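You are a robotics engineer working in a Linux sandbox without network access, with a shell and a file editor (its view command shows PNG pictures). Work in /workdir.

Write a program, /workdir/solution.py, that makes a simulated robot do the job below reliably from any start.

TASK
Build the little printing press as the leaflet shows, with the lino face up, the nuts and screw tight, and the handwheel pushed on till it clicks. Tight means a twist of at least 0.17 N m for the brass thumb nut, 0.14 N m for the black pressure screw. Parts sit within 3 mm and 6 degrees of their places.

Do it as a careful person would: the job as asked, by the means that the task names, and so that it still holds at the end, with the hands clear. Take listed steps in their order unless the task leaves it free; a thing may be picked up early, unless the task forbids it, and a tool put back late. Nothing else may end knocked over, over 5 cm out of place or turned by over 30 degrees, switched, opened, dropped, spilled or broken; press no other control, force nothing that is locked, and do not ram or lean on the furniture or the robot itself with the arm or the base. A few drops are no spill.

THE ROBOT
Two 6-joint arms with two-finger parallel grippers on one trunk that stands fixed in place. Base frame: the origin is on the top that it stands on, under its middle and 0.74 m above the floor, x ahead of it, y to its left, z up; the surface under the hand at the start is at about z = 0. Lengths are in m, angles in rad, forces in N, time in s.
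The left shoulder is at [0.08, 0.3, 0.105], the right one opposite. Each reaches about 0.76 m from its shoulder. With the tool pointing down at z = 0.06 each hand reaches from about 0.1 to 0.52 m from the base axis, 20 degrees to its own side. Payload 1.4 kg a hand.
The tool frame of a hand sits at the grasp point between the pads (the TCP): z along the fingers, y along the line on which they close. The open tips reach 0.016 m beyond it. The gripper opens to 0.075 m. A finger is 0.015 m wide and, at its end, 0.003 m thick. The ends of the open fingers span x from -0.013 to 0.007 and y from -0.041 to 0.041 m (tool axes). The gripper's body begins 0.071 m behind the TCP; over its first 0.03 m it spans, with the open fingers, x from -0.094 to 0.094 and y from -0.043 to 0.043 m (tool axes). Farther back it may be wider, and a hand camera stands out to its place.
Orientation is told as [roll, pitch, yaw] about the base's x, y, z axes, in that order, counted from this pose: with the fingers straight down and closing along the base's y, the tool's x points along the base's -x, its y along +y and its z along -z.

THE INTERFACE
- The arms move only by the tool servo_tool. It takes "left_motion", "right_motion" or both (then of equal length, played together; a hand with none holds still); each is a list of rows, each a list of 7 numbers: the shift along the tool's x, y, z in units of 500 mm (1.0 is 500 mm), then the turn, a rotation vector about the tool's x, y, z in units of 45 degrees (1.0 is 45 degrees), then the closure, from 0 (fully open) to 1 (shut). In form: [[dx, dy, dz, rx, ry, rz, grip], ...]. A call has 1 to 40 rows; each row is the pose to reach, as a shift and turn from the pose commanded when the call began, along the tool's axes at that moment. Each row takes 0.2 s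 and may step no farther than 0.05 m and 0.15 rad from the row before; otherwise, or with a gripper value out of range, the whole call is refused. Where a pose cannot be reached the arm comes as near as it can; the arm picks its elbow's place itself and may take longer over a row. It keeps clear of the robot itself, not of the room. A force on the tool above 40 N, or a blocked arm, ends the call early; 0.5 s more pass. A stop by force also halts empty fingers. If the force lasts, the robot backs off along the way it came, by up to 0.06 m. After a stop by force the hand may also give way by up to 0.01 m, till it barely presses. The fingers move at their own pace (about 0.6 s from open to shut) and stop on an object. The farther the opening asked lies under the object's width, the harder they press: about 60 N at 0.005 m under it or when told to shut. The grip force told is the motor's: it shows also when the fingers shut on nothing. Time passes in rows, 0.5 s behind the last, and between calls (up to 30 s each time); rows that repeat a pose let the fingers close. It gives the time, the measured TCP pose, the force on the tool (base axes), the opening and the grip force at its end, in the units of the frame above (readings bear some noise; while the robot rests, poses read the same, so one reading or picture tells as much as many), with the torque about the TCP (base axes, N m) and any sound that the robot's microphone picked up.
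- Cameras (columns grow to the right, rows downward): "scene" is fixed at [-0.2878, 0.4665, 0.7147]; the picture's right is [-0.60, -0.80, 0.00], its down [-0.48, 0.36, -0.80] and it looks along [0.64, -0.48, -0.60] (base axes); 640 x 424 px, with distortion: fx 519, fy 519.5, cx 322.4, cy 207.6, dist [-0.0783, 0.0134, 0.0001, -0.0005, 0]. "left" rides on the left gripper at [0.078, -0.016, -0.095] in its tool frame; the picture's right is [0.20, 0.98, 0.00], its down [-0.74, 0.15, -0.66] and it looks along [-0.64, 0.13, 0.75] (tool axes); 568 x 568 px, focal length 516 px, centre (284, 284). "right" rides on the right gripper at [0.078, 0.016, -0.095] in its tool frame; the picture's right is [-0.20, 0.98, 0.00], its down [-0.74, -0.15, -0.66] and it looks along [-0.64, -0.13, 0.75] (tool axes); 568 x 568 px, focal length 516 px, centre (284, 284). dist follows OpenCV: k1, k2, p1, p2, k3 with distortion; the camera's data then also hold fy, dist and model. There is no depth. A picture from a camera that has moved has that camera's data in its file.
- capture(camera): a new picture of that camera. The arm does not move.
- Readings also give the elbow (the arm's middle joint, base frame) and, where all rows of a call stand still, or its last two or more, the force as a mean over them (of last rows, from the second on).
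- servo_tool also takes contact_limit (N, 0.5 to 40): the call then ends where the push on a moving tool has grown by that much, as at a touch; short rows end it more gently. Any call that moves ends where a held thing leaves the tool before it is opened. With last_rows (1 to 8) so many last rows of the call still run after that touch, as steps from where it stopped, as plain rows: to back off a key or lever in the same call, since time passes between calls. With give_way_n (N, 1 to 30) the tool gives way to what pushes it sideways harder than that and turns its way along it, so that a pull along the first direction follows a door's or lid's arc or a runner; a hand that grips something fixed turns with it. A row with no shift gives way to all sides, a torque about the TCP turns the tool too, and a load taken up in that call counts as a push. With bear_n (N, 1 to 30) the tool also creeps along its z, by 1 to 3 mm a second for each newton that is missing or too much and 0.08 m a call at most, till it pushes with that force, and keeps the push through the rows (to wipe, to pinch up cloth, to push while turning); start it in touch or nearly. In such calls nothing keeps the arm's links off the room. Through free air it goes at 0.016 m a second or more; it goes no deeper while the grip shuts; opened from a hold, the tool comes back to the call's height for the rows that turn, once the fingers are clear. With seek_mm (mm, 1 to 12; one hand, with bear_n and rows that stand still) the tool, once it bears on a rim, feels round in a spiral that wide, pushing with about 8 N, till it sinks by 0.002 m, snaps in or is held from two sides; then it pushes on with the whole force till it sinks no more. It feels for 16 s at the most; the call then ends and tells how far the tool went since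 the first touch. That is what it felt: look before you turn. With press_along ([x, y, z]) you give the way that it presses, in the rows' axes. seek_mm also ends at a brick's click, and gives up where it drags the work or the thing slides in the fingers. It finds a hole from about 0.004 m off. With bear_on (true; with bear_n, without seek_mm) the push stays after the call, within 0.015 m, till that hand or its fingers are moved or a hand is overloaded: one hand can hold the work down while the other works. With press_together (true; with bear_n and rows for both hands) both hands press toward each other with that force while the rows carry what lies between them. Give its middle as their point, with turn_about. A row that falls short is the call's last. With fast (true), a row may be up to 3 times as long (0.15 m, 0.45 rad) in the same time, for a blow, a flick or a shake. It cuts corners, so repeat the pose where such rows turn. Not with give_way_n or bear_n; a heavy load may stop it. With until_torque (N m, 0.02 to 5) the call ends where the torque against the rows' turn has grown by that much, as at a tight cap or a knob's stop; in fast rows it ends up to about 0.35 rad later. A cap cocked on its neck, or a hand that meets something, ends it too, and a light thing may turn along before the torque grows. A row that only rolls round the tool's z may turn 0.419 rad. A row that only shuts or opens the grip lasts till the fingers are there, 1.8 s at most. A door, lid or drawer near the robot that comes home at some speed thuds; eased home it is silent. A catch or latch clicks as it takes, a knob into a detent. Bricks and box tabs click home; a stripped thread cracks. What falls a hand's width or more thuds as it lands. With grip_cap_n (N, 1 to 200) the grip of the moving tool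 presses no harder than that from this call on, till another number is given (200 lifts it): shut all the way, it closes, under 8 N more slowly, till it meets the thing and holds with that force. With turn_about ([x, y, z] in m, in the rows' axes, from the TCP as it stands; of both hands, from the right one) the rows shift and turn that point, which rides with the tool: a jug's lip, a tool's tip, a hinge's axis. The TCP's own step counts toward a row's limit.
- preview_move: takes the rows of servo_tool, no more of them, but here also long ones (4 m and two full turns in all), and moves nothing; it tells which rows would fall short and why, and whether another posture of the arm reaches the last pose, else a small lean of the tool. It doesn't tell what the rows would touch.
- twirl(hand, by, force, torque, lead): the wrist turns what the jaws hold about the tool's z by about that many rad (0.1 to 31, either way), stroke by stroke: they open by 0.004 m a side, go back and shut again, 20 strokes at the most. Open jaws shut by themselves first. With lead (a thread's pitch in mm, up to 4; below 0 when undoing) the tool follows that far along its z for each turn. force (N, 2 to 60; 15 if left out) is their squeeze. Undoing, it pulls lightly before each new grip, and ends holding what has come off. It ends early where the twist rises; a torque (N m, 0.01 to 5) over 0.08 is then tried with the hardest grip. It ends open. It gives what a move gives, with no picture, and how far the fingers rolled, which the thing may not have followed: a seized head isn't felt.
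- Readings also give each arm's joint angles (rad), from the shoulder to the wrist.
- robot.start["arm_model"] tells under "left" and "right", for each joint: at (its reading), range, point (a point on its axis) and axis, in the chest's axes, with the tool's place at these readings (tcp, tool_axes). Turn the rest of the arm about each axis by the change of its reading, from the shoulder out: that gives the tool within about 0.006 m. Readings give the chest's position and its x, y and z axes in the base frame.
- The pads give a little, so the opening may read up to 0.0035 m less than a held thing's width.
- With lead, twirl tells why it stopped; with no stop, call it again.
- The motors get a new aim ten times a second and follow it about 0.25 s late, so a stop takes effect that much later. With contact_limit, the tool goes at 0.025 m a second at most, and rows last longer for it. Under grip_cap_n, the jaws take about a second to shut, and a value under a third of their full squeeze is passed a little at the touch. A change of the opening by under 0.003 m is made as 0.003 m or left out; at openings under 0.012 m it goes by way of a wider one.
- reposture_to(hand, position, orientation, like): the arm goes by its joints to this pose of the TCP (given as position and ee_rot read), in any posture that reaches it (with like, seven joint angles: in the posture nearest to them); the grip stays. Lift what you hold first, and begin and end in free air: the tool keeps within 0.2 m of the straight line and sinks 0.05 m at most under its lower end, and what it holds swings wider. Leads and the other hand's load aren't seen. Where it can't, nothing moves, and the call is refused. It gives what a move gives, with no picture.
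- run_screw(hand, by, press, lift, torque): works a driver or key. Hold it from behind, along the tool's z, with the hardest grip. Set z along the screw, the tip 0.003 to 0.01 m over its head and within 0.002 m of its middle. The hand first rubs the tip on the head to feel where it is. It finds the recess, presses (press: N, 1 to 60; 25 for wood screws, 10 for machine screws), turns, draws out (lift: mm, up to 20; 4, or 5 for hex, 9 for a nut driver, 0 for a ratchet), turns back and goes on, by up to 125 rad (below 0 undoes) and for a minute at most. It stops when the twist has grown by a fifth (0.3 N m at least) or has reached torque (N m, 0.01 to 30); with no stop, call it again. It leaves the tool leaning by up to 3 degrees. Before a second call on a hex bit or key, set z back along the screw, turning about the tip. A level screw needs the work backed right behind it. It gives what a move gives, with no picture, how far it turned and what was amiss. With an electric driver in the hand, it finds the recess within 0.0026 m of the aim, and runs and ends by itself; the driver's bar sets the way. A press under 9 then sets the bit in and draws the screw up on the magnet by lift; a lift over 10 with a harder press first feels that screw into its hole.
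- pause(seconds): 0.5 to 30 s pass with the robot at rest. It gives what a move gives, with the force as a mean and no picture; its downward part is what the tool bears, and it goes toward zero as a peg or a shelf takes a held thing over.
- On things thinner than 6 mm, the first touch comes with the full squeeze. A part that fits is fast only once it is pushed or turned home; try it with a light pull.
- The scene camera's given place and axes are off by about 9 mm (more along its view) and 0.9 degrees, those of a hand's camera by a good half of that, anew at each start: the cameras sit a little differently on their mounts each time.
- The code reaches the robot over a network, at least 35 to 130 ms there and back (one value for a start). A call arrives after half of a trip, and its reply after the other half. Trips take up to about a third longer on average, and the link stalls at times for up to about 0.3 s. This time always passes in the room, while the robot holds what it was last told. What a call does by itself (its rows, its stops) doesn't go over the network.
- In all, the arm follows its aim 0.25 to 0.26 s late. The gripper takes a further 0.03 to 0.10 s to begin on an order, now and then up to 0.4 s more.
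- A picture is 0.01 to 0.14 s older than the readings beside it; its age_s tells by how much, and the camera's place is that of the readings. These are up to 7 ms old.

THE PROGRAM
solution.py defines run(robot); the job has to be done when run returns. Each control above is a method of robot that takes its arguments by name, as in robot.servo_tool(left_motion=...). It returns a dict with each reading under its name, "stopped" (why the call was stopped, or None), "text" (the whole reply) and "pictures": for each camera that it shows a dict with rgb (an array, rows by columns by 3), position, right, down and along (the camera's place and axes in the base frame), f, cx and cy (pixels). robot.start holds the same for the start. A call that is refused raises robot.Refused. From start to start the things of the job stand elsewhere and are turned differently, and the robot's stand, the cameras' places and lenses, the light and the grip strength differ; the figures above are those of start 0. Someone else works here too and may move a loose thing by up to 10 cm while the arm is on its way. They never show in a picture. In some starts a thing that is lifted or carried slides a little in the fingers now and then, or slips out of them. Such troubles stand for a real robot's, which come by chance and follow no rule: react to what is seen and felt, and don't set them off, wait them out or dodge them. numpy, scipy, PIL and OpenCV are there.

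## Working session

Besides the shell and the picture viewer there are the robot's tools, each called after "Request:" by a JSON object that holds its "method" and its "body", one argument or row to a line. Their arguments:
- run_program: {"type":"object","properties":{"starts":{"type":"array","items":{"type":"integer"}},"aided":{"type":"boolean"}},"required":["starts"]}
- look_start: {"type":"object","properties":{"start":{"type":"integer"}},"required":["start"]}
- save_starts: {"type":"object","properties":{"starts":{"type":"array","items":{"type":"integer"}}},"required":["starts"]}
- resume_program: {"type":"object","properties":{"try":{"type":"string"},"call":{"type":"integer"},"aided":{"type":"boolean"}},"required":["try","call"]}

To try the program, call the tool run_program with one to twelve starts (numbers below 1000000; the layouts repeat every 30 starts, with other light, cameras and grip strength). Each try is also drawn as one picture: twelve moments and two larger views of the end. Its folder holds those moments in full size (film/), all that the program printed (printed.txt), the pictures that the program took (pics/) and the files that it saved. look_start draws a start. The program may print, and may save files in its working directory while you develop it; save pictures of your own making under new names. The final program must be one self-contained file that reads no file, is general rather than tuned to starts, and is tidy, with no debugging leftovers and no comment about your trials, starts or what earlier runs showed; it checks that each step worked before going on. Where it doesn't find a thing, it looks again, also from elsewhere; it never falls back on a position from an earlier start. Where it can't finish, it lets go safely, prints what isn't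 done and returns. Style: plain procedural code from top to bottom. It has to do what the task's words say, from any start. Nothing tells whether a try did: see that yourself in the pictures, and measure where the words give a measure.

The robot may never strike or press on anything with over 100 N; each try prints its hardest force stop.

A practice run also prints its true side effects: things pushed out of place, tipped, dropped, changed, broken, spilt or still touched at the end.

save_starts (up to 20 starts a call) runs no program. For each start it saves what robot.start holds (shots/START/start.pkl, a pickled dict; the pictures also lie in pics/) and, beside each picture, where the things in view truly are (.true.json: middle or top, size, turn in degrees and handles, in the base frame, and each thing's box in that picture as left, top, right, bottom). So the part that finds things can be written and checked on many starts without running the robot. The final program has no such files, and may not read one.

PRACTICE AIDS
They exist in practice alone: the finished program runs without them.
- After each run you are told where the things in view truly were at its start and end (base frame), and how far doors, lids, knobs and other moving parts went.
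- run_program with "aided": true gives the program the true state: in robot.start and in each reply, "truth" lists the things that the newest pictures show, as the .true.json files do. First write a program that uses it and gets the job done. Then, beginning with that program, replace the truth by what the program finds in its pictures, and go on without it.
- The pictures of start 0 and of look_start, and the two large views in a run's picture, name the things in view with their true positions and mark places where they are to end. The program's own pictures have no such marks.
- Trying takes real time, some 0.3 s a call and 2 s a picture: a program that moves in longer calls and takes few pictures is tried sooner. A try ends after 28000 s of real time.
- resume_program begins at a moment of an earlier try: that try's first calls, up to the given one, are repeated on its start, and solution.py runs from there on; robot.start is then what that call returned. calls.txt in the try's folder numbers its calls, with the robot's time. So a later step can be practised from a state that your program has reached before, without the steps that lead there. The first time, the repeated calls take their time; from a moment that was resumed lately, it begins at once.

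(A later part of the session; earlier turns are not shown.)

```bash
cd /workdir; ls; wc -l src/*.py; cat src/a_geometry.py src/b_shapes.py
```

```text
dev
pics
runs
shots
solution.py
src
start0
tools_ls.py
  208 src/a_geometry.py
  180 src/b_shapes.py
  155 src/c_vision.py
  121 src/c_with_search.py
  136 src/d_arms.py
  202 src/e_motion.py
  230 src/f_looking.py
  159 src/g_finding.py
  203 src/h_planning.py
  320 src/i_handling.py
   14 src/z_run.py
 1928 total
"""Builds the little printing press with both arms.

The hand cameras find the parts by matching their shapes. Pictures of the press frame
calibrate the arms. Each part is taken with a grasp that also suits its place, lined up
by sight, set in and checked. Poses are 4 x 4 matrices in metres; shapes are given in mm.
"""
import functools
import itertools
from types import SimpleNamespace as Record

import cv2
import numpy as np
from scipy.optimize import least_squares
from scipy.sparse.csgraph import dijkstra
from scipy.spatial import ConvexHull

X, Y, Z = np.eye(3)
MM = 0.001
PI = np.pi
invert = np.linalg.inv


class Trouble(Exception):
    """A step did not work out."""


# ---------------------------------------------------------------- poses

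def rigid(turn=(0, 0, 0), shift=(0, 0, 0)):
    pose = np.eye(4)
    pose[:3, :3] = cv2.Rodrigues(np.array(turn, float))[0]
    pose[:3, 3] = shift
    return pose


def moved(shift):
    return rigid(shift=shift)


def from_axes(x, y, z, origin):
    pose = np.eye(4)
    left, _, right = np.linalg.svd(np.array([x, y, z], float).T)
    pose[:3, :3], pose[:3, 3] = left @ right, origin
    return pose


def apply(pose, points):
    return points @ pose[:3, :3].T + pose[:3, 3]


def apply_all(poses, points):
    return points @ np.swapaxes(poses[:, :3, :3], 1, 2) + poses[:, None, :3, 3]


def twist(pose):
    """The shift and the rotation vector of a pose."""
    return np.concatenate([pose[:3, 3], cv2.Rodrigues(pose[:3, :3])[0].ravel()])


def untwist(step):
    return rigid(step[3:], step[:3])


def adjoint(pose):
    """Carries a small twist from a pose's own axes to those that the pose is given in."""
    carry = np.zeros((6, 6))
    carry[:3, :3] = carry[3:, 3:] = pose[:3, :3]
    carry[:3, 3:] = np.cross(pose[:3, 3], pose[:3, :3].T).T
    return carry


def turned_about(point, turn):
    return moved(point) @ rigid(turn) @ moved(-np.asarray(point))


def between(start, end, share):
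    return start @ untwist(share * twist(invert(start) @ end))


def length(vectors):
    return np.sqrt(np.sum(np.square(vectors), axis=-1))


def unit(vectors):
    return vectors / (length(vectors)[..., None] + 1e-12)


def angle_between(a, b):
    return np.arccos(np.clip(np.sum(unit(a) * unit(b), axis=-1), -1, 1))


# ---------------------------------------------------------------- shapes made of convex solids

def box(xs, ys, zs):
    return np.array(list(itertools.product(xs, ys, zs)), float)


def stack(*layers):
    """A solid through rectangles, each given as (xs, ys, z)."""
    return np.vstack([box(xs, ys, [z]) for xs, ys, z in layers])


def lathe(profile, axis=Z, origin=(0, 0, 0), sides=32):
    """A round solid from (radius, height) pairs."""
    turns = np.arange(sides)[:, None] * 2 * PI / sides
    circle = np.cos(turns) * np.roll(axis, 1) + np.sin(turns) * np.roll(axis, 2)
    return np.vstack([radius * circle + height * axis + origin for radius, height in profile])


def both(size):
    return -size, size


def mirrored(solids, *axes):
    for axis in axes:
        solids = solids + [solid * (1 - 2 * axis) for solid in solids]
    return solids


def depth(shape, points):
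    """How far points lie outside the shape (below zero: inside)."""
    heights = points @ shape.planes[:, :3].T + shape.planes[:, 3]
    return np.maximum.reduceat(heights, shape.first, axis=1).min(1)


def edge_samples(corners, hull, step):
    """Rows of point, direction and the two face normals along a solid's edges."""
    rows = []
    normals = hull.equations[:, :3]
    for face, (triangle, neighbours) in enumerate(zip(hull.simplices, hull.neighbors)):
        for k, other in enumerate(neighbours):
            if other > face and normals[face] @ normals[other] < 0.9999:
                a, b = corners[np.delete(triangle, k)]
                count = max(1, round(length(b - a) / step))
                shares = (np.arange(count)[:, None] + 0.5) / count
                rest = np.concatenate([unit(b - a), normals[face], normals[other]])
                rows.append(np.hstack([a + shares * (b - a), np.tile(rest, (count, 1))]))
    return np.vstack(rows)


def skin_samples(corners, hull, spacing):
    """Rows of point and normal, strewn evenly over a solid's faces."""
    triangles = corners[hull.simplices]
    areas = length(np.cross(triangles[:, 1] - triangles[:, 0], triangles[:, 2] - triangles[:, 0])) / 2
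    chance = np.random.default_rng(0)
    faces = chance.choice(len(areas), int(areas.sum() / spacing ** 2) + 1, p=areas / areas.sum())
    shares = chance.dirichlet([2, 2, 2], len(faces))
    return np.hstack([np.einsum("nk,nkd->nd", shares, triangles[faces]), hull.equations[faces, :3]])


def make_shape(painted, rings=(), step=2.0):
    """painted: {tint: solids}. rings: (centre, radius, normal) of circles seen on its faces."""
    tints = [tint for tint in painted for _ in painted[tint]]
    solids = [solid * MM for tint in painted for solid in painted[tint]]
    hulls = [ConvexHull(solid) for solid in solids]
    planes = [np.unique(hull.equations.round(6), axis=0) for hull in hulls]
    corners = np.vstack(solids)
    shape = Record(solids=solids, corners=corners, low=corners.min(0), high=corners.max(0),
                   planes=np.vstack(planes), first=np.cumsum([0] + [len(p) for p in planes[:-1]]),
                   outlines={})
    shape.centre = (shape.low + shape.high) / 2
    shape.radius = length(corners - shape.centre).max()

    edges = np.vstack([edge_samples(solid, hull, step * MM) for solid, hull in zip(solids, hulls)])
    at, one, two = edges[:, :3], edges[:, 6:9], edges[:, 9:12]
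    left, right, over = (depth(shape, at + 0.2 * MM * unit(way)) < 0 for way in (one - two, two - one, one + two))
    sharp = np.sum(one * two, axis=1) < 0.92
    keep = np.where(sharp, np.where(over, left ^ right, ~(left ^ right)), ~over)
    edges, sharp = edges[keep], sharp[keep]
    shape.hull_points = np.vstack([edges[:, :3], corners])
    for centre, radius, normal in rings:
        spokes = lathe([(1, 0)], np.abs(normal), sides=max(12, int(2 * PI * radius / step)))
        normals = np.tile(normal, (len(spokes), 2))
        edges = np.vstack([edges, np.hstack([(centre + radius * spokes) * MM, np.cross(normal, spokes), normals])])
        sharp = np.append(sharp, np.ones(len(spokes), bool))
    shape.edges, shape.sharp = edges, sharp

    skins = [skin_samples(solid, hull, shape.radius / 7) for solid, hull in zip(solids, hulls)]
    skin, tint = np.vstack(skins), np.repeat(tints, [len(rows) for rows in skins])
    outside = depth(shape, skin[:, :3] + 0.3 * MM * skin[:, 3:]) > 0
    shape.skin, shape.tint = skin[outside], tint[outside]
    points = np.vstack([shape.hull_points, shape.skin[:, :3]])
    shape.cloud = points[np.unique((points / min(0.018, shape.radius / 3)).round(), axis=0, return_index=True)[1]]
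    return shape


def hidden(shape, eye, points, swell=-0.05 * MM):
    """Which points the shape, grown by swell, hides from the eye (all in the shape's axes)."""
    rays = points - eye
    reach = length(rays)[:, None]
    slope = (rays / reach) @ shape.planes[:, :3].T
    meets = (swell - shape.planes[:, :3] @ eye - shape.planes[:, 3]) / np.where(np.abs(slope) < 1e-9, 1e-9, slope)
    enter = np.maximum.reduceat(np.where(slope < -1e-9, meets, 0), shape.first, axis=1)
    leave = np.minimum.reduceat(np.where(slope >= -1e-9, meets, 9), shape.first, axis=1)
    return ((enter < leave) & (enter < reach - 0.7 * MM)).any(1)


def gap(shape, pose, other, other_pose, far=0.02):
    """The clearance between two shapes, told up to far."""
    if length(apply(pose, shape.centre) - apply(other_pose, other.centre)) > shape.radius + other.radius + far:
        return far
    relative = invert(pose) @ other_pose
    for body, points in ((shape, apply(relative, other.hull_points)), (other, apply(invert(relative), shape.hull_points))):
        near = points[((points > body.low - far) & (points < body.high + far)).all(1)]
        if len(near):
            far = min(far, depth(body, near).min())
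    return far


# ---------------------------------------------------------------- the press and its parts
# Every part is drawn as it sits in the press: x along the bed, y along the rollers, z up.

STUDS = [np.array([-18.5, 41, 0]), np.array([18.5, -41, 0])]


def frame_shape():
    post = np.vstack([stack(((10.6, 41.8), (35.2, 46.9), 11.7), ((11.6, 26), (35.2, 46.9), 121.9)),
                      box([10.6], (35.2, 46.9), [120])])
    legs = [box(xs, (18.9, 25.3), (11.7, 43.3)) for xs in ((20.2, 29.9), (69.5, 79))]
    guide = stack(((15, 26.2), (29.6, 35.2), 44.1), ((15, 26.2), (29.6, 35.2), 58.8), ((15, 26.2), (34, 35.2), 62.5))
    studs = [lathe([(2.95, 121.9), (2.95, 145.3), (2, 146.2)], origin=stud, sides=16) for stud in STUDS]
    return make_shape({
        "green": [box(both(85), both(55.9), (1.3, 11.7))] + mirrored([post] + legs, X, Y)
        + mirrored([box(both(10.6), (35.2, 46.9), (11.7, 21.6))], Y),
        "steel": mirrored([box((16.9, 82.1), (18, 26.2), (43.3, 50))], X, Y) + studs,
        "bronze": mirrored([guide], X, Y)}, step=3)


def board_shape():
    """The parts board with its wooden rests, in the frame's axes."""
    rests = mirrored([box((-80, 40), (371, 380), (0, 15))], Y) + [box((80, 102), (154, 176), (0, 23.3))]
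    rests += [box((48.5, 92), (y - 4, y + 4), (0, 9.5)) for y in (-167, -223)]
    for (x, half), y in itertools.product(((-30, 16), (-120, 11)), (-154, -236)):
        rests += [box((x - half, x + half), (y - 4, y + 4), (0, 10))]
        rests += [box((x + side * half, x + side * (half - 5.2)), (y - 4, y + 4), (10, 20.4)) for side in (-1, 1)]
    rests += [box((-82, -26), ys, (0, 11)) for ys in ((-305, -299.5), (-325, -319))]
    rests += [box(xs, (-319, -305), (0, 11)) for xs in ((-82, -77), (-31, -26))]
    rests += [box((-40, 60), (276, 324), (0, 9.5)), box((-10, 50), (155, 175), (0, 9.5))]
    return make_shape({"grey": [box((-170, 130), both(380), (-6, 0))], "wood": rests}, step=5)


def surroundings_shape():
    """Room to keep out of, in the frame's axes: the leaflet, the wall and the goods beside the board."""
    return make_shape({"grey": [stack(((153, 400), (-200, 320), -6), ((275, 400), (-200, 320), 270)),
                                box((350, 400), both(800), (-6, 700)), box((220, 400), both(800), (-6, 30)),
                                box((-200, 50), (-800, -415), (-6, 45)), box((120, 400), (600, 800), (-6, 60))]}, step=15)


def bearing_shape():
    foot = stack((both(8.55), both(9), 0), (both(10.06), both(9), 2.5), (both(10.06), both(9), 9.1))
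    prong = stack(((5.23, 10.06), both(9), 9.1), ((5.23, 10.06), both(9), 31), ((8, 10.06), both(9), 36))
    flange = stack(((10.06, 14), (7.7, 9), 2.5), ((10.06, 14), (6.25, 9), 5.5), ((10.06, 14), (6.25, 9), 36))
    return make_shape({"bronze": [foot] + mirrored([prong], X) + mirrored([flange], X, Y)}, step=1.5)


def block_shape():
    core = stack((both(8.3), both(4.9), 0), (both(10.06), both(6.25), 2.5), (both(10.06), both(6.25), 16))
    cheek = stack((both(14), (7.7, 9), 5), (both(14), (6.25, 9), 8), (both(14), (6.25, 9), 16))
    return make_shape({"black": [core] + mirrored([cheek], Y)}, step=1.5)


def steel_roller_shape():
    return make_shape({"steel": [lathe([(13, -29), (14, -28), (14, 28), (13, 29)], Y),
                                 lathe([(4, -78), (5, -77), (5, 49), (4, 50)], Y, sides=20)]})


def rubber_roller_shape():
    return make_shape({"black": [lathe([(13.85, -34.5), (13.85, 34.5)], Y)], "steel": [lathe([(10, -47), (10, 47)], Y)]})


def bed_shape():
    rim = mirrored([box((27.8, 75), both(28.75), (5, 10))], X) + mirrored([box(both(27.8), (22.2, 28.75), (5, 10))], Y)
    return make_shape({"steel": [box(both(75), both(28.75), (0.3, 5))] + rim}, step=2.5)


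def lino_shape():
    return make_shape({"wood": [box(both(27), both(21.8), (0.7, 10.5))], "print": [box(both(27), both(21.8), (10.5, 12.8))]})


def yoke_shape():
    return make_shape({"steel": [box(both(14), both(34), (0.2, 9.9))] + mirrored([box(both(8.9), (34, 47), (0.2, 9.9))], Y)})


def bridge_shape():
    holes = [((0, 0, 14), 3.6, Z)] + [(stud + z * Z, 3.2, way * Z) for stud in STUDS for z, way in ((9.9, 1), (0, -1))]
    return make_shape({"green": [box(both(26), both(53), (0, 9.9))], "brass": [lathe([(9.1, 9.9), (9.1, 14)], sides=24)]}, holes)


def nut_shape():
    return make_shape({"brass": [lathe([(10.8, 4), (10.8, 14)]), lathe([(6, 0), (6, 4)], sides=20)]},
                      [((0, 0, 14), 2.75, Z), ((0, 0, 0), 2.75, -Z)], step=1.5)


def screw_shape():
    return make_shape({"black": [lathe([(14.7, 36), (14.7, 46.5), (13.5, 48)])],
                       "steel": [lathe([(2.7, 0), (4, 1.5), (4, 36)], sides=20)]}, step=1.5)


def wheel_shape():
    disc = lathe([(26, 0), (28, -2), (28, -12), (26, -14)], Y, sides=40)
    return make_shape({"red": [disc]}, [((0, 0, 0), 4.9, Y), ((0, -14, 0), 20.4, -Y), ((0, -14, 0), 9.1, -Y)])


def along(axis, places, start=(0, 0, 0)):
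    return [np.add(start, place * axis) for place in places]


def make_kind(name, shape, tint, ups, grips, axis=Z, folds=2, weight=0.5):
    """ups: the ways up that it can rest. grips: (closing axis, width, middles). It looks the same folds times round axis."""
    return Record(name=name, shape=shape, tint=tint, ups=ups, grips=grips, axis=axis, round=folds > 2, weight=weight, grasps=None,
                  twins=np.array([rigid(axis * 2 * PI * k / folds) for k in range(folds)]))


def make_kinds():
    kinds = [
        make_kind("bed", bed_shape(), "steel", [Z], [(Y, 58, along(X, (0, 25, 40, 46, 52, 60), 7 * Z))], weight=3),
        make_kind("bridge", bridge_shape(), "green", [Z, -Z], [(X, 52, box([0], (0, 12, 24), (5, 9)))], weight=2),
        make_kind("steel roller", steel_roller_shape(), "steel", [Z],
                  [(X, 28, along(Y, range(-24, 25, 6))), (X, 10, along(Y, (-62, -69)))], Y, 24, 5),
        make_kind("rubber roller", rubber_roller_shape(), "black", [Z], [(X, 28, along(Y, (-16, -8, 0, 8, 16)))], Y, 24, 2),
        make_kind("yoke", yoke_shape(), "steel", [Z], [(X, 28, along(Y, (0, 10, 20), 6 * Z))], weight=2),
        make_kind("handwheel", wheel_shape(), "red", [Z, Y, -Y],
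                  [(X, 56, [(0, -7, 0)]), (Y, 14, [(0, -7, 20)]), (-Y, 14, [(0, -7, 20)])], Y, 24),
        make_kind("lino", lino_shape(), "print", [Z],
                  [(Y, 44, box((0, 10, 17, 22), [0], (9, 12, 15))), (X, 54, box([0], (0, 10), (9, 12)))], weight=0.2),
        make_kind("screw", screw_shape(), "black", [X, Z, -Z],
                  [(X, 30, along(Z, (40, 44))), (X, 8, along(Z, (18, 26))), (Z, 12, [(0, 12, 42)]), (-Z, 12, [(0, 12, 42)])], Z, 24),
        make_kind("bearing", bearing_shape(), "bronze", [Z, Y, X],
                  [(Y, 18, box((0, 7), [0], (8, 19, 29))), (X, 28, along(Z, (12, 20, 28)))]),
        make_kind("block", block_shape(), "black", [Z, Y, X, -Z], [(Y, 18, box((0, 6), [0], (9, 12))), (X, 28, along(Z, (9, 12)))]),
        make_kind("nut", nut_shape(), "brass", [Z, -Z, X, unit(X + Z)],
                  [(X, 22, along(Z, (8, 11))), (Z, 14, [(0, 0, 7)]), (-Z, 14, [(0, 0, 7)])], Z, 24, 0.2)]
    return {kind.name: kind for kind in kinds}


def make_step(name, place, gates, drop, base=None, way=Z, entry=None, ledge=None):
    """Where a part sits in the frame. It is lined up with its base at gates mm out along way, and may fall the last drop mm.

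    A close fit goes in by way of the pose entry. On a ledge the part can be put down to be taken anew."""
    seat = moved(np.multiply(place, MM))
    return Record(name=name, seat=seat, gates=np.multiply(gates, MM), drop=drop * MM, base=base, way=way,
                  entry=seat if entry is None else seat @ entry, ledge=ledge, threaded=name in ("nut", "screw"))


STEPS = [make_step("bearing", (0, 41, 21.6), (130, 103), 50), make_step("bearing", (0, -41, 21.6), (130, 103), 50),
         make_step("steel roller", (0, 0, 35.8), (130,), 45), make_step("bed", (0, 0, 49.7), (102, 16), 8),
         make_step("lino", (0, 0, 54), (80, 7), 0, "bed", entry=rigid(0.1 * Y, (-0.004, 0, 0.0033)), ledge=moved((-0.054, 0, 0.059))),
         make_step("rubber roller", (0, 0, 80.8), (84, 57), 25),
         make_step("block", (0, 41, 90.8), (61, 34), 20), make_step("block", (0, -41, 90.8), (61, 34), 20),
         make_step("yoke", (0, 0, 106.6), (45, 18), 12), make_step("bridge", (0, 0, 121.9), (36, 27), 5),
         make_step("nut", STUDS[0] + 131.8 * Z, (27, 17), 0), make_step("nut", STUDS[1] + 131.8 * Z, (27, 17), 0),
         make_step("screw", (0, 0, 116.5), (36, 22), 0, "bridge"),
         make_step("handwheel", (0, -66, 35.8), (26, 15), 0, "steel roller", -Y)]


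# ---------------------------------------------------------------- the hand, in the tool's axes

def finger_solids(opening):
    cuts = [((-4.5, 6.4), (0, 2.7), 16), ((-13.5, 6.8), (0, 4.1), 6), ((-27.4, 7.8), (0, 6.6), -12.6),
            ((-42, 8.8), (0.9, 13.5), -32), ((-66, 13), (0.5, 19), -52)]
    solids = [stack(a, b) for a, b in zip(cuts, cuts[1:])] + [box((-93, 14), (0, 22), (-66, -52))]
    return mirrored([solid + Y * opening / 2 for solid in solids], Y)


@functools.cache
def fingers_shape(opening):
    return make_shape({"black": finger_solids(opening)}, step=1.5)


@functools.cache
def hand_shape(side, opening):
    """The whole hand at an opening in whole mm. side is 1 for the left one and -1 for the right."""
    camera = np.array([87, -18 * side, -105])
    body = [box((-94, 8), both(44), (-84, -66)), box((-94, -70), both(18), (-110, -84)),
            lathe([(32, -84), (32, -196)], origin=(-44, 0, 0), sides=12),
            np.vstack([box(both(5), both(5), both(5)) + end for end in (camera, (-20, 0, -114))]),
            lathe([(12, -19), (20, -8), (20, 8), (12, 19)], origin=camera, sides=8)]
    return make_shape({"black": finger_solids(opening) + body}, step=4)


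@functools.cache
def hand_points(side, width, opening):
    """Points all over a hand whose fingers move between two openings."""
    shapes = [hand_shape(side, opening)] + [fingers_shape(size) for size in (width, (width + opening) // 2)]
    skins = [skin_samples(solid, ConvexHull(solid), 3.5 * MM)[:, :3] for solid in shapes[0].solids]
    points = np.vstack([shapes[0].hull_points] + skins + [shape.hull_points[shape.hull_points[:, 2] > -0.01] for shape in shapes[1:]])
    return points[(depth(shapes[0], points) > -MM) | (points[:, 2] > -0.01)].astype(np.float32)
```

```bash
cd /workdir; cat src/d_arms.py src/e_motion.py
```

```text
# ---------------------------------------------------------------- the arms' kinematics
# Joints: base, shoulder, elbow, wrist pitch, wrist yaw, roll. All of this works on stacks of poses, too.

JOINTS = [0, 1, 3, 4, 5, 6]
SHOULDER, UPPER_ARM, FOREARM, WRIST = 0.02 * X, 0.264 * Z, 0.245 * X + 0.06 * Z, -0.074 * Z
TOOL_DOWN = np.diag([-1.0, 1, -1, 1])
FLANGE = moved((-0.044, 0, -0.1663)) @ TOOL_DOWN
ARM_BALLS = [(0, (0, 0, -75), 55), (0, (12, 0, -10), 52), (1, (0, 0, 60), 42), (1, (0, 0, 110), 36), (1, (0, 0, 160), 36),
             (1, (0, 0, 210), 42), (2, (0, 0, 5), 55), (2, (40, 0, 55), 48), (2, (95, 0, 60), 35), (2, (145, 0, 60), 33),
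             (2, (195, 0, 60), 35), (3, (0, 0, -5), 48), (3, (68, 0, -74), 44)]
HAND_BALLS = [((-44, 0, -160), 40), ((-48, 0, -115), 42), ((-70, 26, -70), 36), ((-70, -26, -70), 36), ((-14, 26, -66), 38),
              ((-14, -26, -66), 38), ((-10, 36, -18), 24), ((-10, -36, -18), 24), ((-8, 0, -14), 30), ((0, 38, 8), 10),
              ((0, -38, 8), 10), ((35, 0, -110), 18), ((87, 0, -105), 22)]
RADII = np.array([ball[-1] for ball in ARM_BALLS + HAND_BALLS]) * MM
POLE = np.array([[40, 0, 15, 48], [35, 0, 55, 38]] + [[40 - 0.33 * z, 0, z, 26] for z in range(90, 600, 35)]) * MM


def spin(axis, angles):
    """A stack of turns about coordinate axis 0, 1 or 2."""
    poses = np.zeros(np.shape(angles) + (4, 4)) + np.eye(4)
    i, j = (axis + 1) % 3, (axis + 2) % 3
    poses[..., i, i] = poses[..., j, j] = np.cos(angles)
    poses[..., j, i] = np.sin(angles)
    poses[..., i, j] = -poses[..., j, i]
    return poses


def links(arm, joints):
    """The poses of turret, upper arm, forearm, wrist and tool."""
    q = np.moveaxis(joints, -1, 0)
    turret = moved(arm.base) @ spin(2, q[0])
    upper = turret @ moved(SHOULDER) @ spin(1, q[1])
    fore = upper @ moved(UPPER_ARM) @ spin(1, q[2] - PI / 2)
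    wrist = fore @ moved(FOREARM) @ spin(1, q[3] - PI / 2)
    return turret, upper, fore, wrist, wrist @ moved(WRIST) @ spin(0, PI / 2 - q[4]) @ spin(2, -q[5]) @ FLANGE


def solve(arm, tools):
    """The joints that give these tool poses; not a number where the arm is too short."""
    hand = tools @ invert(FLANGE)
    out = hand[..., :3, 3] - arm.base
    base = np.arctan2(out[..., 1], out[..., 0])
    hand = spin(2, -base) @ hand
    pitch = np.arctan2(hand[..., 0, 2], hand[..., 2, 2])
    far = length(out[..., :2]) - SHOULDER[0] - WRIST[2] * np.sin(pitch)
    high = out[..., 2] - WRIST[2] * np.cos(pitch)
    upper, fore = UPPER_ARM[2], length(FOREARM)
    cosine = (far ** 2 + high ** 2 - upper ** 2 - fore ** 2) / (2 * upper * fore)
    bend = np.arccos(np.where(np.abs(cosine) < 1, cosine, np.nan))
    shoulder = np.arctan2(far, high) - np.arctan2(fore * np.sin(bend), upper + fore * np.cos(bend))
    elbow = bend + np.arctan2(FOREARM[2], FOREARM[0])
    return np.stack([base, shoulder, elbow, pitch + PI - shoulder - elbow, PI / 2 + np.arcsin(hand[..., 1, 2].clip(-1, 1)),
                     np.arctan2(-hand[..., 1, 0], hand[..., 1, 1])], axis=-1)


def joint_errors(errors, joints):
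    """How far the joints truly stand from their readings: an offset each, and sag under the arm's weight."""
    q = np.moveaxis(joints, -1, 0)
    hand = 0.15 * np.sin(q[1] + q[2] + q[3])
    fore = hand + 0.25 * np.sin(q[1] + q[2] - 0.24)
    levers = np.stack([0 * hand, fore + 0.26 * np.sin(q[1]), fore, hand, 0.1 * np.cos(q[4]), 0 * hand], axis=-1)
    return errors[:6] + errors[6:12] * levers


def camera_at(arm, joints, errors=None):
    """Where the hand's camera truly is at these joint readings."""
    errors = arm.errors if errors is None else errors
    return arm.offset @ links(arm, joints + joint_errors(errors, joints))[-1] @ arm.lens @ untwist(errors[12:])


def tool_at(arm, joints):
    """Where the fingers truly are at these joint readings."""
    return camera_at(arm, joints) @ invert(arm.eye)


def joints_for(arm, tools):
    """The joint readings that truly bring the fingers to these poses."""
    true = solve(arm, invert(arm.offset) @ tools @ arm.eye @ invert(arm.lens @ untwist(arm.errors[12:])))
    return true - joint_errors(arm.errors, true - joint_errors(arm.errors, true))


def balls(arm, joints):
    """The middles of the balls that stand for the arm and its hand."""
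    poses = links(arm, joints + joint_errors(arm.errors, joints))
    hand = [(4, np.add(at, -0.2 * arm.side * max(at[0], 0) * Y), radius) for at, radius in HAND_BALLS]
    return np.stack([poses[link][..., :3, :3] @ np.multiply(at, MM) + poses[link][..., :3, 3]
                     for link, at, _ in ARM_BALLS + hand], axis=-2)


def ball_gap(middles, radii, others, other_radii):
    return (length(middles[..., None, :] - others[..., None, :, :]) - radii[:, None] - other_radii).min((-1, -2))


def body_gap(arm, middles):
    """The clearance of an arm's balls from its own lower links, from the pole and from the table."""
    outer = len(ARM_BALLS) - 1
    own = ball_gap(middles[..., outer:, :], RADII[outer:], middles[..., :6, :], RADII[:6])
    pole = ball_gap(middles[..., 4:, :], RADII[4:], POLE[:, :3], POLE[:, 3])
    table = (middles[..., 6:outer + 2, 2] - RADII[6:outer + 2]).min(-1)
    return np.minimum(np.minimum(own, pole), table)


def strain(arm, joints, spare=0.03):
    """A cost for postures: it grows near the joints' ends and the body, and is infinite beyond them."""
    room = np.minimum(joints - arm.limits[:, 0], arm.limits[:, 1] - joints)
    fine = (room > spare).all(-1)
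    cost = np.full(joints.shape[:-1], np.inf)
    clearance = body_gap(arm, balls(arm, joints[fine]))
    cost[fine] = np.where(clearance > 0, np.exp(-clearance.clip(0) / 0.015) + np.exp(-room[fine] / 0.1).sum(-1)
                          + 0.3 * (joints[fine][:, 4] - PI / 2) ** 2, np.inf)
    return cost


def read_pose(reading, name):
    roll, pitch, yaw = reading[name + "_ee_rot"]
    return rigid(yaw * Z, reading[name + "_position"]) @ rigid(pitch * Y) @ rigid(roll * X) @ TOOL_DOWN


def camera_pose(shot):
    return from_axes(shot["right"], shot["down"], shot["along"], shot["position"])


def make_arm(start, name):
    model = start["arm_model"][name]
    limits = np.array(model["range"])[JOINTS]
    limits[0] = np.sort(limits[0] * model["axis"][0][2])
    limits[2, 0], limits[4] = 0.5, (0.4, PI - 0.4)
    side = 1 if name == "left" else -1
    arm = Record(name=name, side=side, limits=limits, errors=np.zeros(18), sightings=[], droop=np.zeros(6), closure=0,
                 held=None, white=None, offset=np.eye(4),
                 base=np.add(start["chest position"], [*model["point"][0][:2], model["point"][1][2]]),
                 lens=invert(read_pose(start, name)) @ camera_pose(start["pictures"][name]))
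    arm.eye = arm.lens
    return arm


# ---------------------------------------------------------------- commanding the arms
# A joint trails its command by its friction (the play) and by its load (the droop).

world = Record()
PLAY = np.array([5, 8, 10, 9, 7, 7]) * 0.001
FULL_OPENING = 0.075


def other(arm):
    return world.arms[arm is world.arms[0]]


def take(reading):
    for arm in world.arms:
        arm.joints = solve(arm, read_pose(reading, arm.name))
        arm.opening = reading[arm.name + "_gripper_width"]
        if arm.held:
            arm.held.pose = tool_at(arm, arm.joints) @ invert(arm.held.grasp)
    world.reading = reading


def check_hold(arm):
    part = arm.held
    if part and arm.opening < part.width * MM * 0.75 - 2 * MM:
        arm.held = None
        forget(part)
        raise Trouble("the %s slipped out of the fingers" % part.kind.name)


def send(arm, aims, **options):
    """Plays commanded postures as rows, and tells whether all of them were followed."""
    for first in range(0, len(aims), 24):
        batch = np.array(aims[first:first + 24])
        steps = [twist(pose) for pose in invert(links(arm, arm.aim)[-1]) @ links(arm, batch)[-1]]
        rows = [[*(step[:3] / 0.5).tolist(), *(step[3:] / (PI / 4)).tolist(), float(arm.closure)] for step in steps]
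        take(world.robot.servo_tool(**{arm.name + "_motion": rows}, **options))
        short = world.reading["stopped"] or any(words in world.reading["text"] for words in ("out of reach", "would meet"))
        arm.aim, arm.droop = (arm.joints, np.zeros(6)) if short else (batch[-1], arm.droop)
        check_hold(arm)
        if short:
            return False
    return True


def spaced(arm, start, end, shift, turn):
    """Postures from after start to end, so that the tool steps no farther than shift and turn."""
    tools = links(arm, np.linspace(start, end, 11))[-1]
    steps = np.array([twist(invert(a) @ b) for a, b in zip(tools, tools[1:])])
    count = int(10 * max(length(steps[:, :3]).max() / shift, length(steps[:, 3:]).max() / turn)) + 1
    return list(np.linspace(start, end, count + 1)[1:])


def line_to(arm, tool, shift=0.01, turn=0.06):
    """Postures along the straight line from the fingers to a pose."""
    here = tool_at(arm, arm.joints)
    step = twist(invert(here) @ tool)
    count = int(max(length(step[:3]) / shift, length(step[3:]) / turn)) + 1
    return postures_for(arm, [here @ untwist(step * (k + 1) / count) for k in range(count)])


def postures_for(arm, tools):
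    postures = joints_for(arm, np.array(tools))
    if not np.isfinite(postures).all():
        raise Trouble("the %s arm is too short" % arm.name)
    return postures.clip(arm.limits[:, 0] + 0.025, arm.limits[:, 1] - 0.025)


def follow(arm, postures, **options):
    """Goes through postures, with each joint's command ahead by its play."""
    aims = postures + arm.droop + PLAY * np.tanh(np.diff(np.vstack([arm.joints, postures]), axis=0) / 0.002)
    return send(arm, spaced(arm, arm.aim, aims[0], 0.045, 0.14) + list(aims[1:]), **options)


def glide(arm, tool, free=True):
    """Goes straight to a pose with a fading tremble that frees the joints from their friction. Free air tells the droop.

    Gives the shift from that pose to where the fingers end."""
    postures = line_to(arm, tool, 0.01 if free else 0.003)
    ways = PLAY * np.array(list(itertools.product((1, -1), repeat=6)))
    tips = links(arm, postures[-1] + np.vstack([ways, np.zeros(6)]))[-1][:, :3, 3]
    sizes = np.concatenate([np.full(len(postures), 2.6), np.geomspace(3.2, 0.9, 14), [0]])
    tremble = (sizes * (-1) ** np.arange(len(sizes)))[:, None] * ways[length(tips[:-1] - tips[-1]).argmin()]
    aims = np.vstack([postures, np.tile(postures[-1], (15, 1))]) + arm.droop + tremble
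    if send(arm, spaced(arm, arm.aim, aims[0], 0.045, 0.14) + list(aims[1:])) and free:
        arm.droop = arm.droop + 0.9 * (postures[-1] - arm.joints)
    return tool_at(arm, arm.joints)[:3, 3] - tool[:3, 3]


def advance(arm, tool):
    """Goes straight on to a pose in short strides, till something is in the way. Gives how far short it ends."""
    way = unit(tool[:3, 3] - tool_at(arm, arm.joints)[:3, 3])
    postures = line_to(arm, tool, 0.006)
    for stride in np.array_split(postures, (len(postures) + 3) // 4):
        follow(arm, stride)
        if (tool_at(arm, stride[-1]) - tool_at(arm, arm.joints))[:3, 3] @ way > 5 * MM:
            break
    return (tool - tool_at(arm, arm.joints))[:3, 3] @ way


def relax(arm):
    """Stops pushing, and stays."""
    send(arm, spaced(arm, arm.aim, arm.joints + arm.droop, 0.02, 0.1))


def set_fingers(arm, opening, **options):
    arm.closure = np.clip(1 - opening / FULL_OPENING, 0, 1)
    send(arm, [arm.aim] * 3, **options)


# ---------------------------------------------------------------- finding a free way

def without(things, others):
    return [thing for thing in things if not any(thing is other for other in others)]


def obstacles(apart):
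    return without(world.fixtures + world.parts, [apart])


def hand_of(arm):
    return hand_shape(arm.side, 5 * round(arm.opening / 0.005))


def clearance(arm, joints, far=0.05):
    """For a stack of postures: how far arm, hand and load keep from everything else, and their lowest points."""
    middles = balls(arm, joints)
    tools = tool_at(arm, joints)
    others = np.vstack([balls(other(arm), other(arm).joints), POLE[:, :3], middles[0, :1]])
    sizes = np.concatenate([RADII, POLE[:, 3], RADII[:1]])
    room = np.minimum(body_gap(arm, middles) + 0.02, ball_gap(middles, RADII, others[:len(RADII)], RADII))
    points = apply_all(tools, hand_of(arm).cloud)
    if arm.held:
        load = apply_all(tools @ invert(arm.held.grasp), arm.held.shape.cloud)
        room = np.minimum(room, ball_gap(load, np.zeros(load.shape[1]), others, sizes))
        points = np.hstack([points, load])
    lowest = points[..., 2].min(1)
    radii = np.concatenate([RADII[6:len(ARM_BALLS)], np.zeros(points.shape[1])])
    points = np.hstack([middles[:, 6:len(ARM_BALLS)], points])
    for thing in obstacles(arm.held):
        local = apply(invert(thing.pose), points)
        outside = np.maximum(thing.shape.low - local, local - thing.shape.high).max(-1) - radii
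        near = outside < far
        if near.any():
            outside[near] = depth(thing.shape, local[near]) - np.broadcast_to(radii, near.shape)[near]
            room = np.minimum(room, outside.min(1))
    return np.minimum(room, far), lowest


def route(arm, goal):
    """Postures that lead to the goal, clear of everything and high over the table."""
    ends = np.array([arm.joints, goal])
    room, low = clearance(arm, ends)
    places = tool_at(arm, ends)

    def free(joints):
        away = length(tool_at(arm, joints)[:, None, :3, 3] - places[:, :3, 3])
        clear, lowest = clearance(arm, joints)
        return ((clear > np.minimum(world.margin, (room - 0.002 + 0.15 * away).min(1)))
                & (lowest > np.minimum(0.07 + world.margin, (low - 0.002 + 0.4 * away).min(1))))

    nodes = [ends - lift * np.eye(6)[1] for lift in (0.1, 0.2, 0.35, 0.5, 0.7)]
    for step in (0.03, 0.06, 0.1):
        nodes += [joints_for(arm, places @ moved(-step * Z)), joints_for(arm, moved(step * Z) @ places)]
    shares = world.chance.uniform(size=(150, 1))
    nodes.append(ends[0] + shares * (ends[1] - ends[0]) + world.chance.normal((0, -0.4, 0, 0, 0, 0), 0.35, (150, 6)))
    nodes = np.vstack(nodes)
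    nodes = nodes[np.isfinite(nodes).all(1)].clip(arm.limits[:, 0] + 0.04, arm.limits[:, 1] - 0.04)
    nodes = np.vstack([ends, nodes[free(nodes)]])
    costs = length((nodes[:, None] - nodes) * [1, 1, 1, 0.7, 0.7, 0.4]) + 0.1
    checked = set()
    for _ in range(400):
        before = dijkstra(costs, indices=1, return_predecessors=True)[1]
        if before[0] < 0:
            break
        path = [0]
        while path[-1] != 1:
            path.append(before[path[-1]])
        for leg in zip(path, path[1:]):
            if leg not in checked and not free(np.array(spaced(arm, *nodes[list(leg)], 0.012, 0.06))).all():
                costs[leg] = costs[leg[::-1]] = np.inf
                break
            checked.add(leg)
        else:
            return nodes[path[1:]]
    raise Trouble("the %s arm finds no free way" % arm.name)


def travel(arm, goal):
    postures, arm.offset = [arm.joints], np.eye(4)
    for posture in route(arm, goal):
        postures += spaced(arm, postures[-1], posture, 0.035, 0.11)
    if not follow(arm, np.array(postures[1:])):
        raise Trouble("the %s arm was stopped on its way" % arm.name)
    arm.droop = arm.droop + 0.5 * (goal - arm.joints)


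def park(arm):
    """Draws an arm back to its own side."""
    rest = solve(arm, moved((0.24, 0.41 * arm.side, 0.2)) @ rigid(0.55 * arm.side * Z) @ rigid(-0.3 * Y) @ TOOL_DOWN)
    if np.abs(arm.joints - rest).max() > 0.1:
        travel(arm, rest)
```

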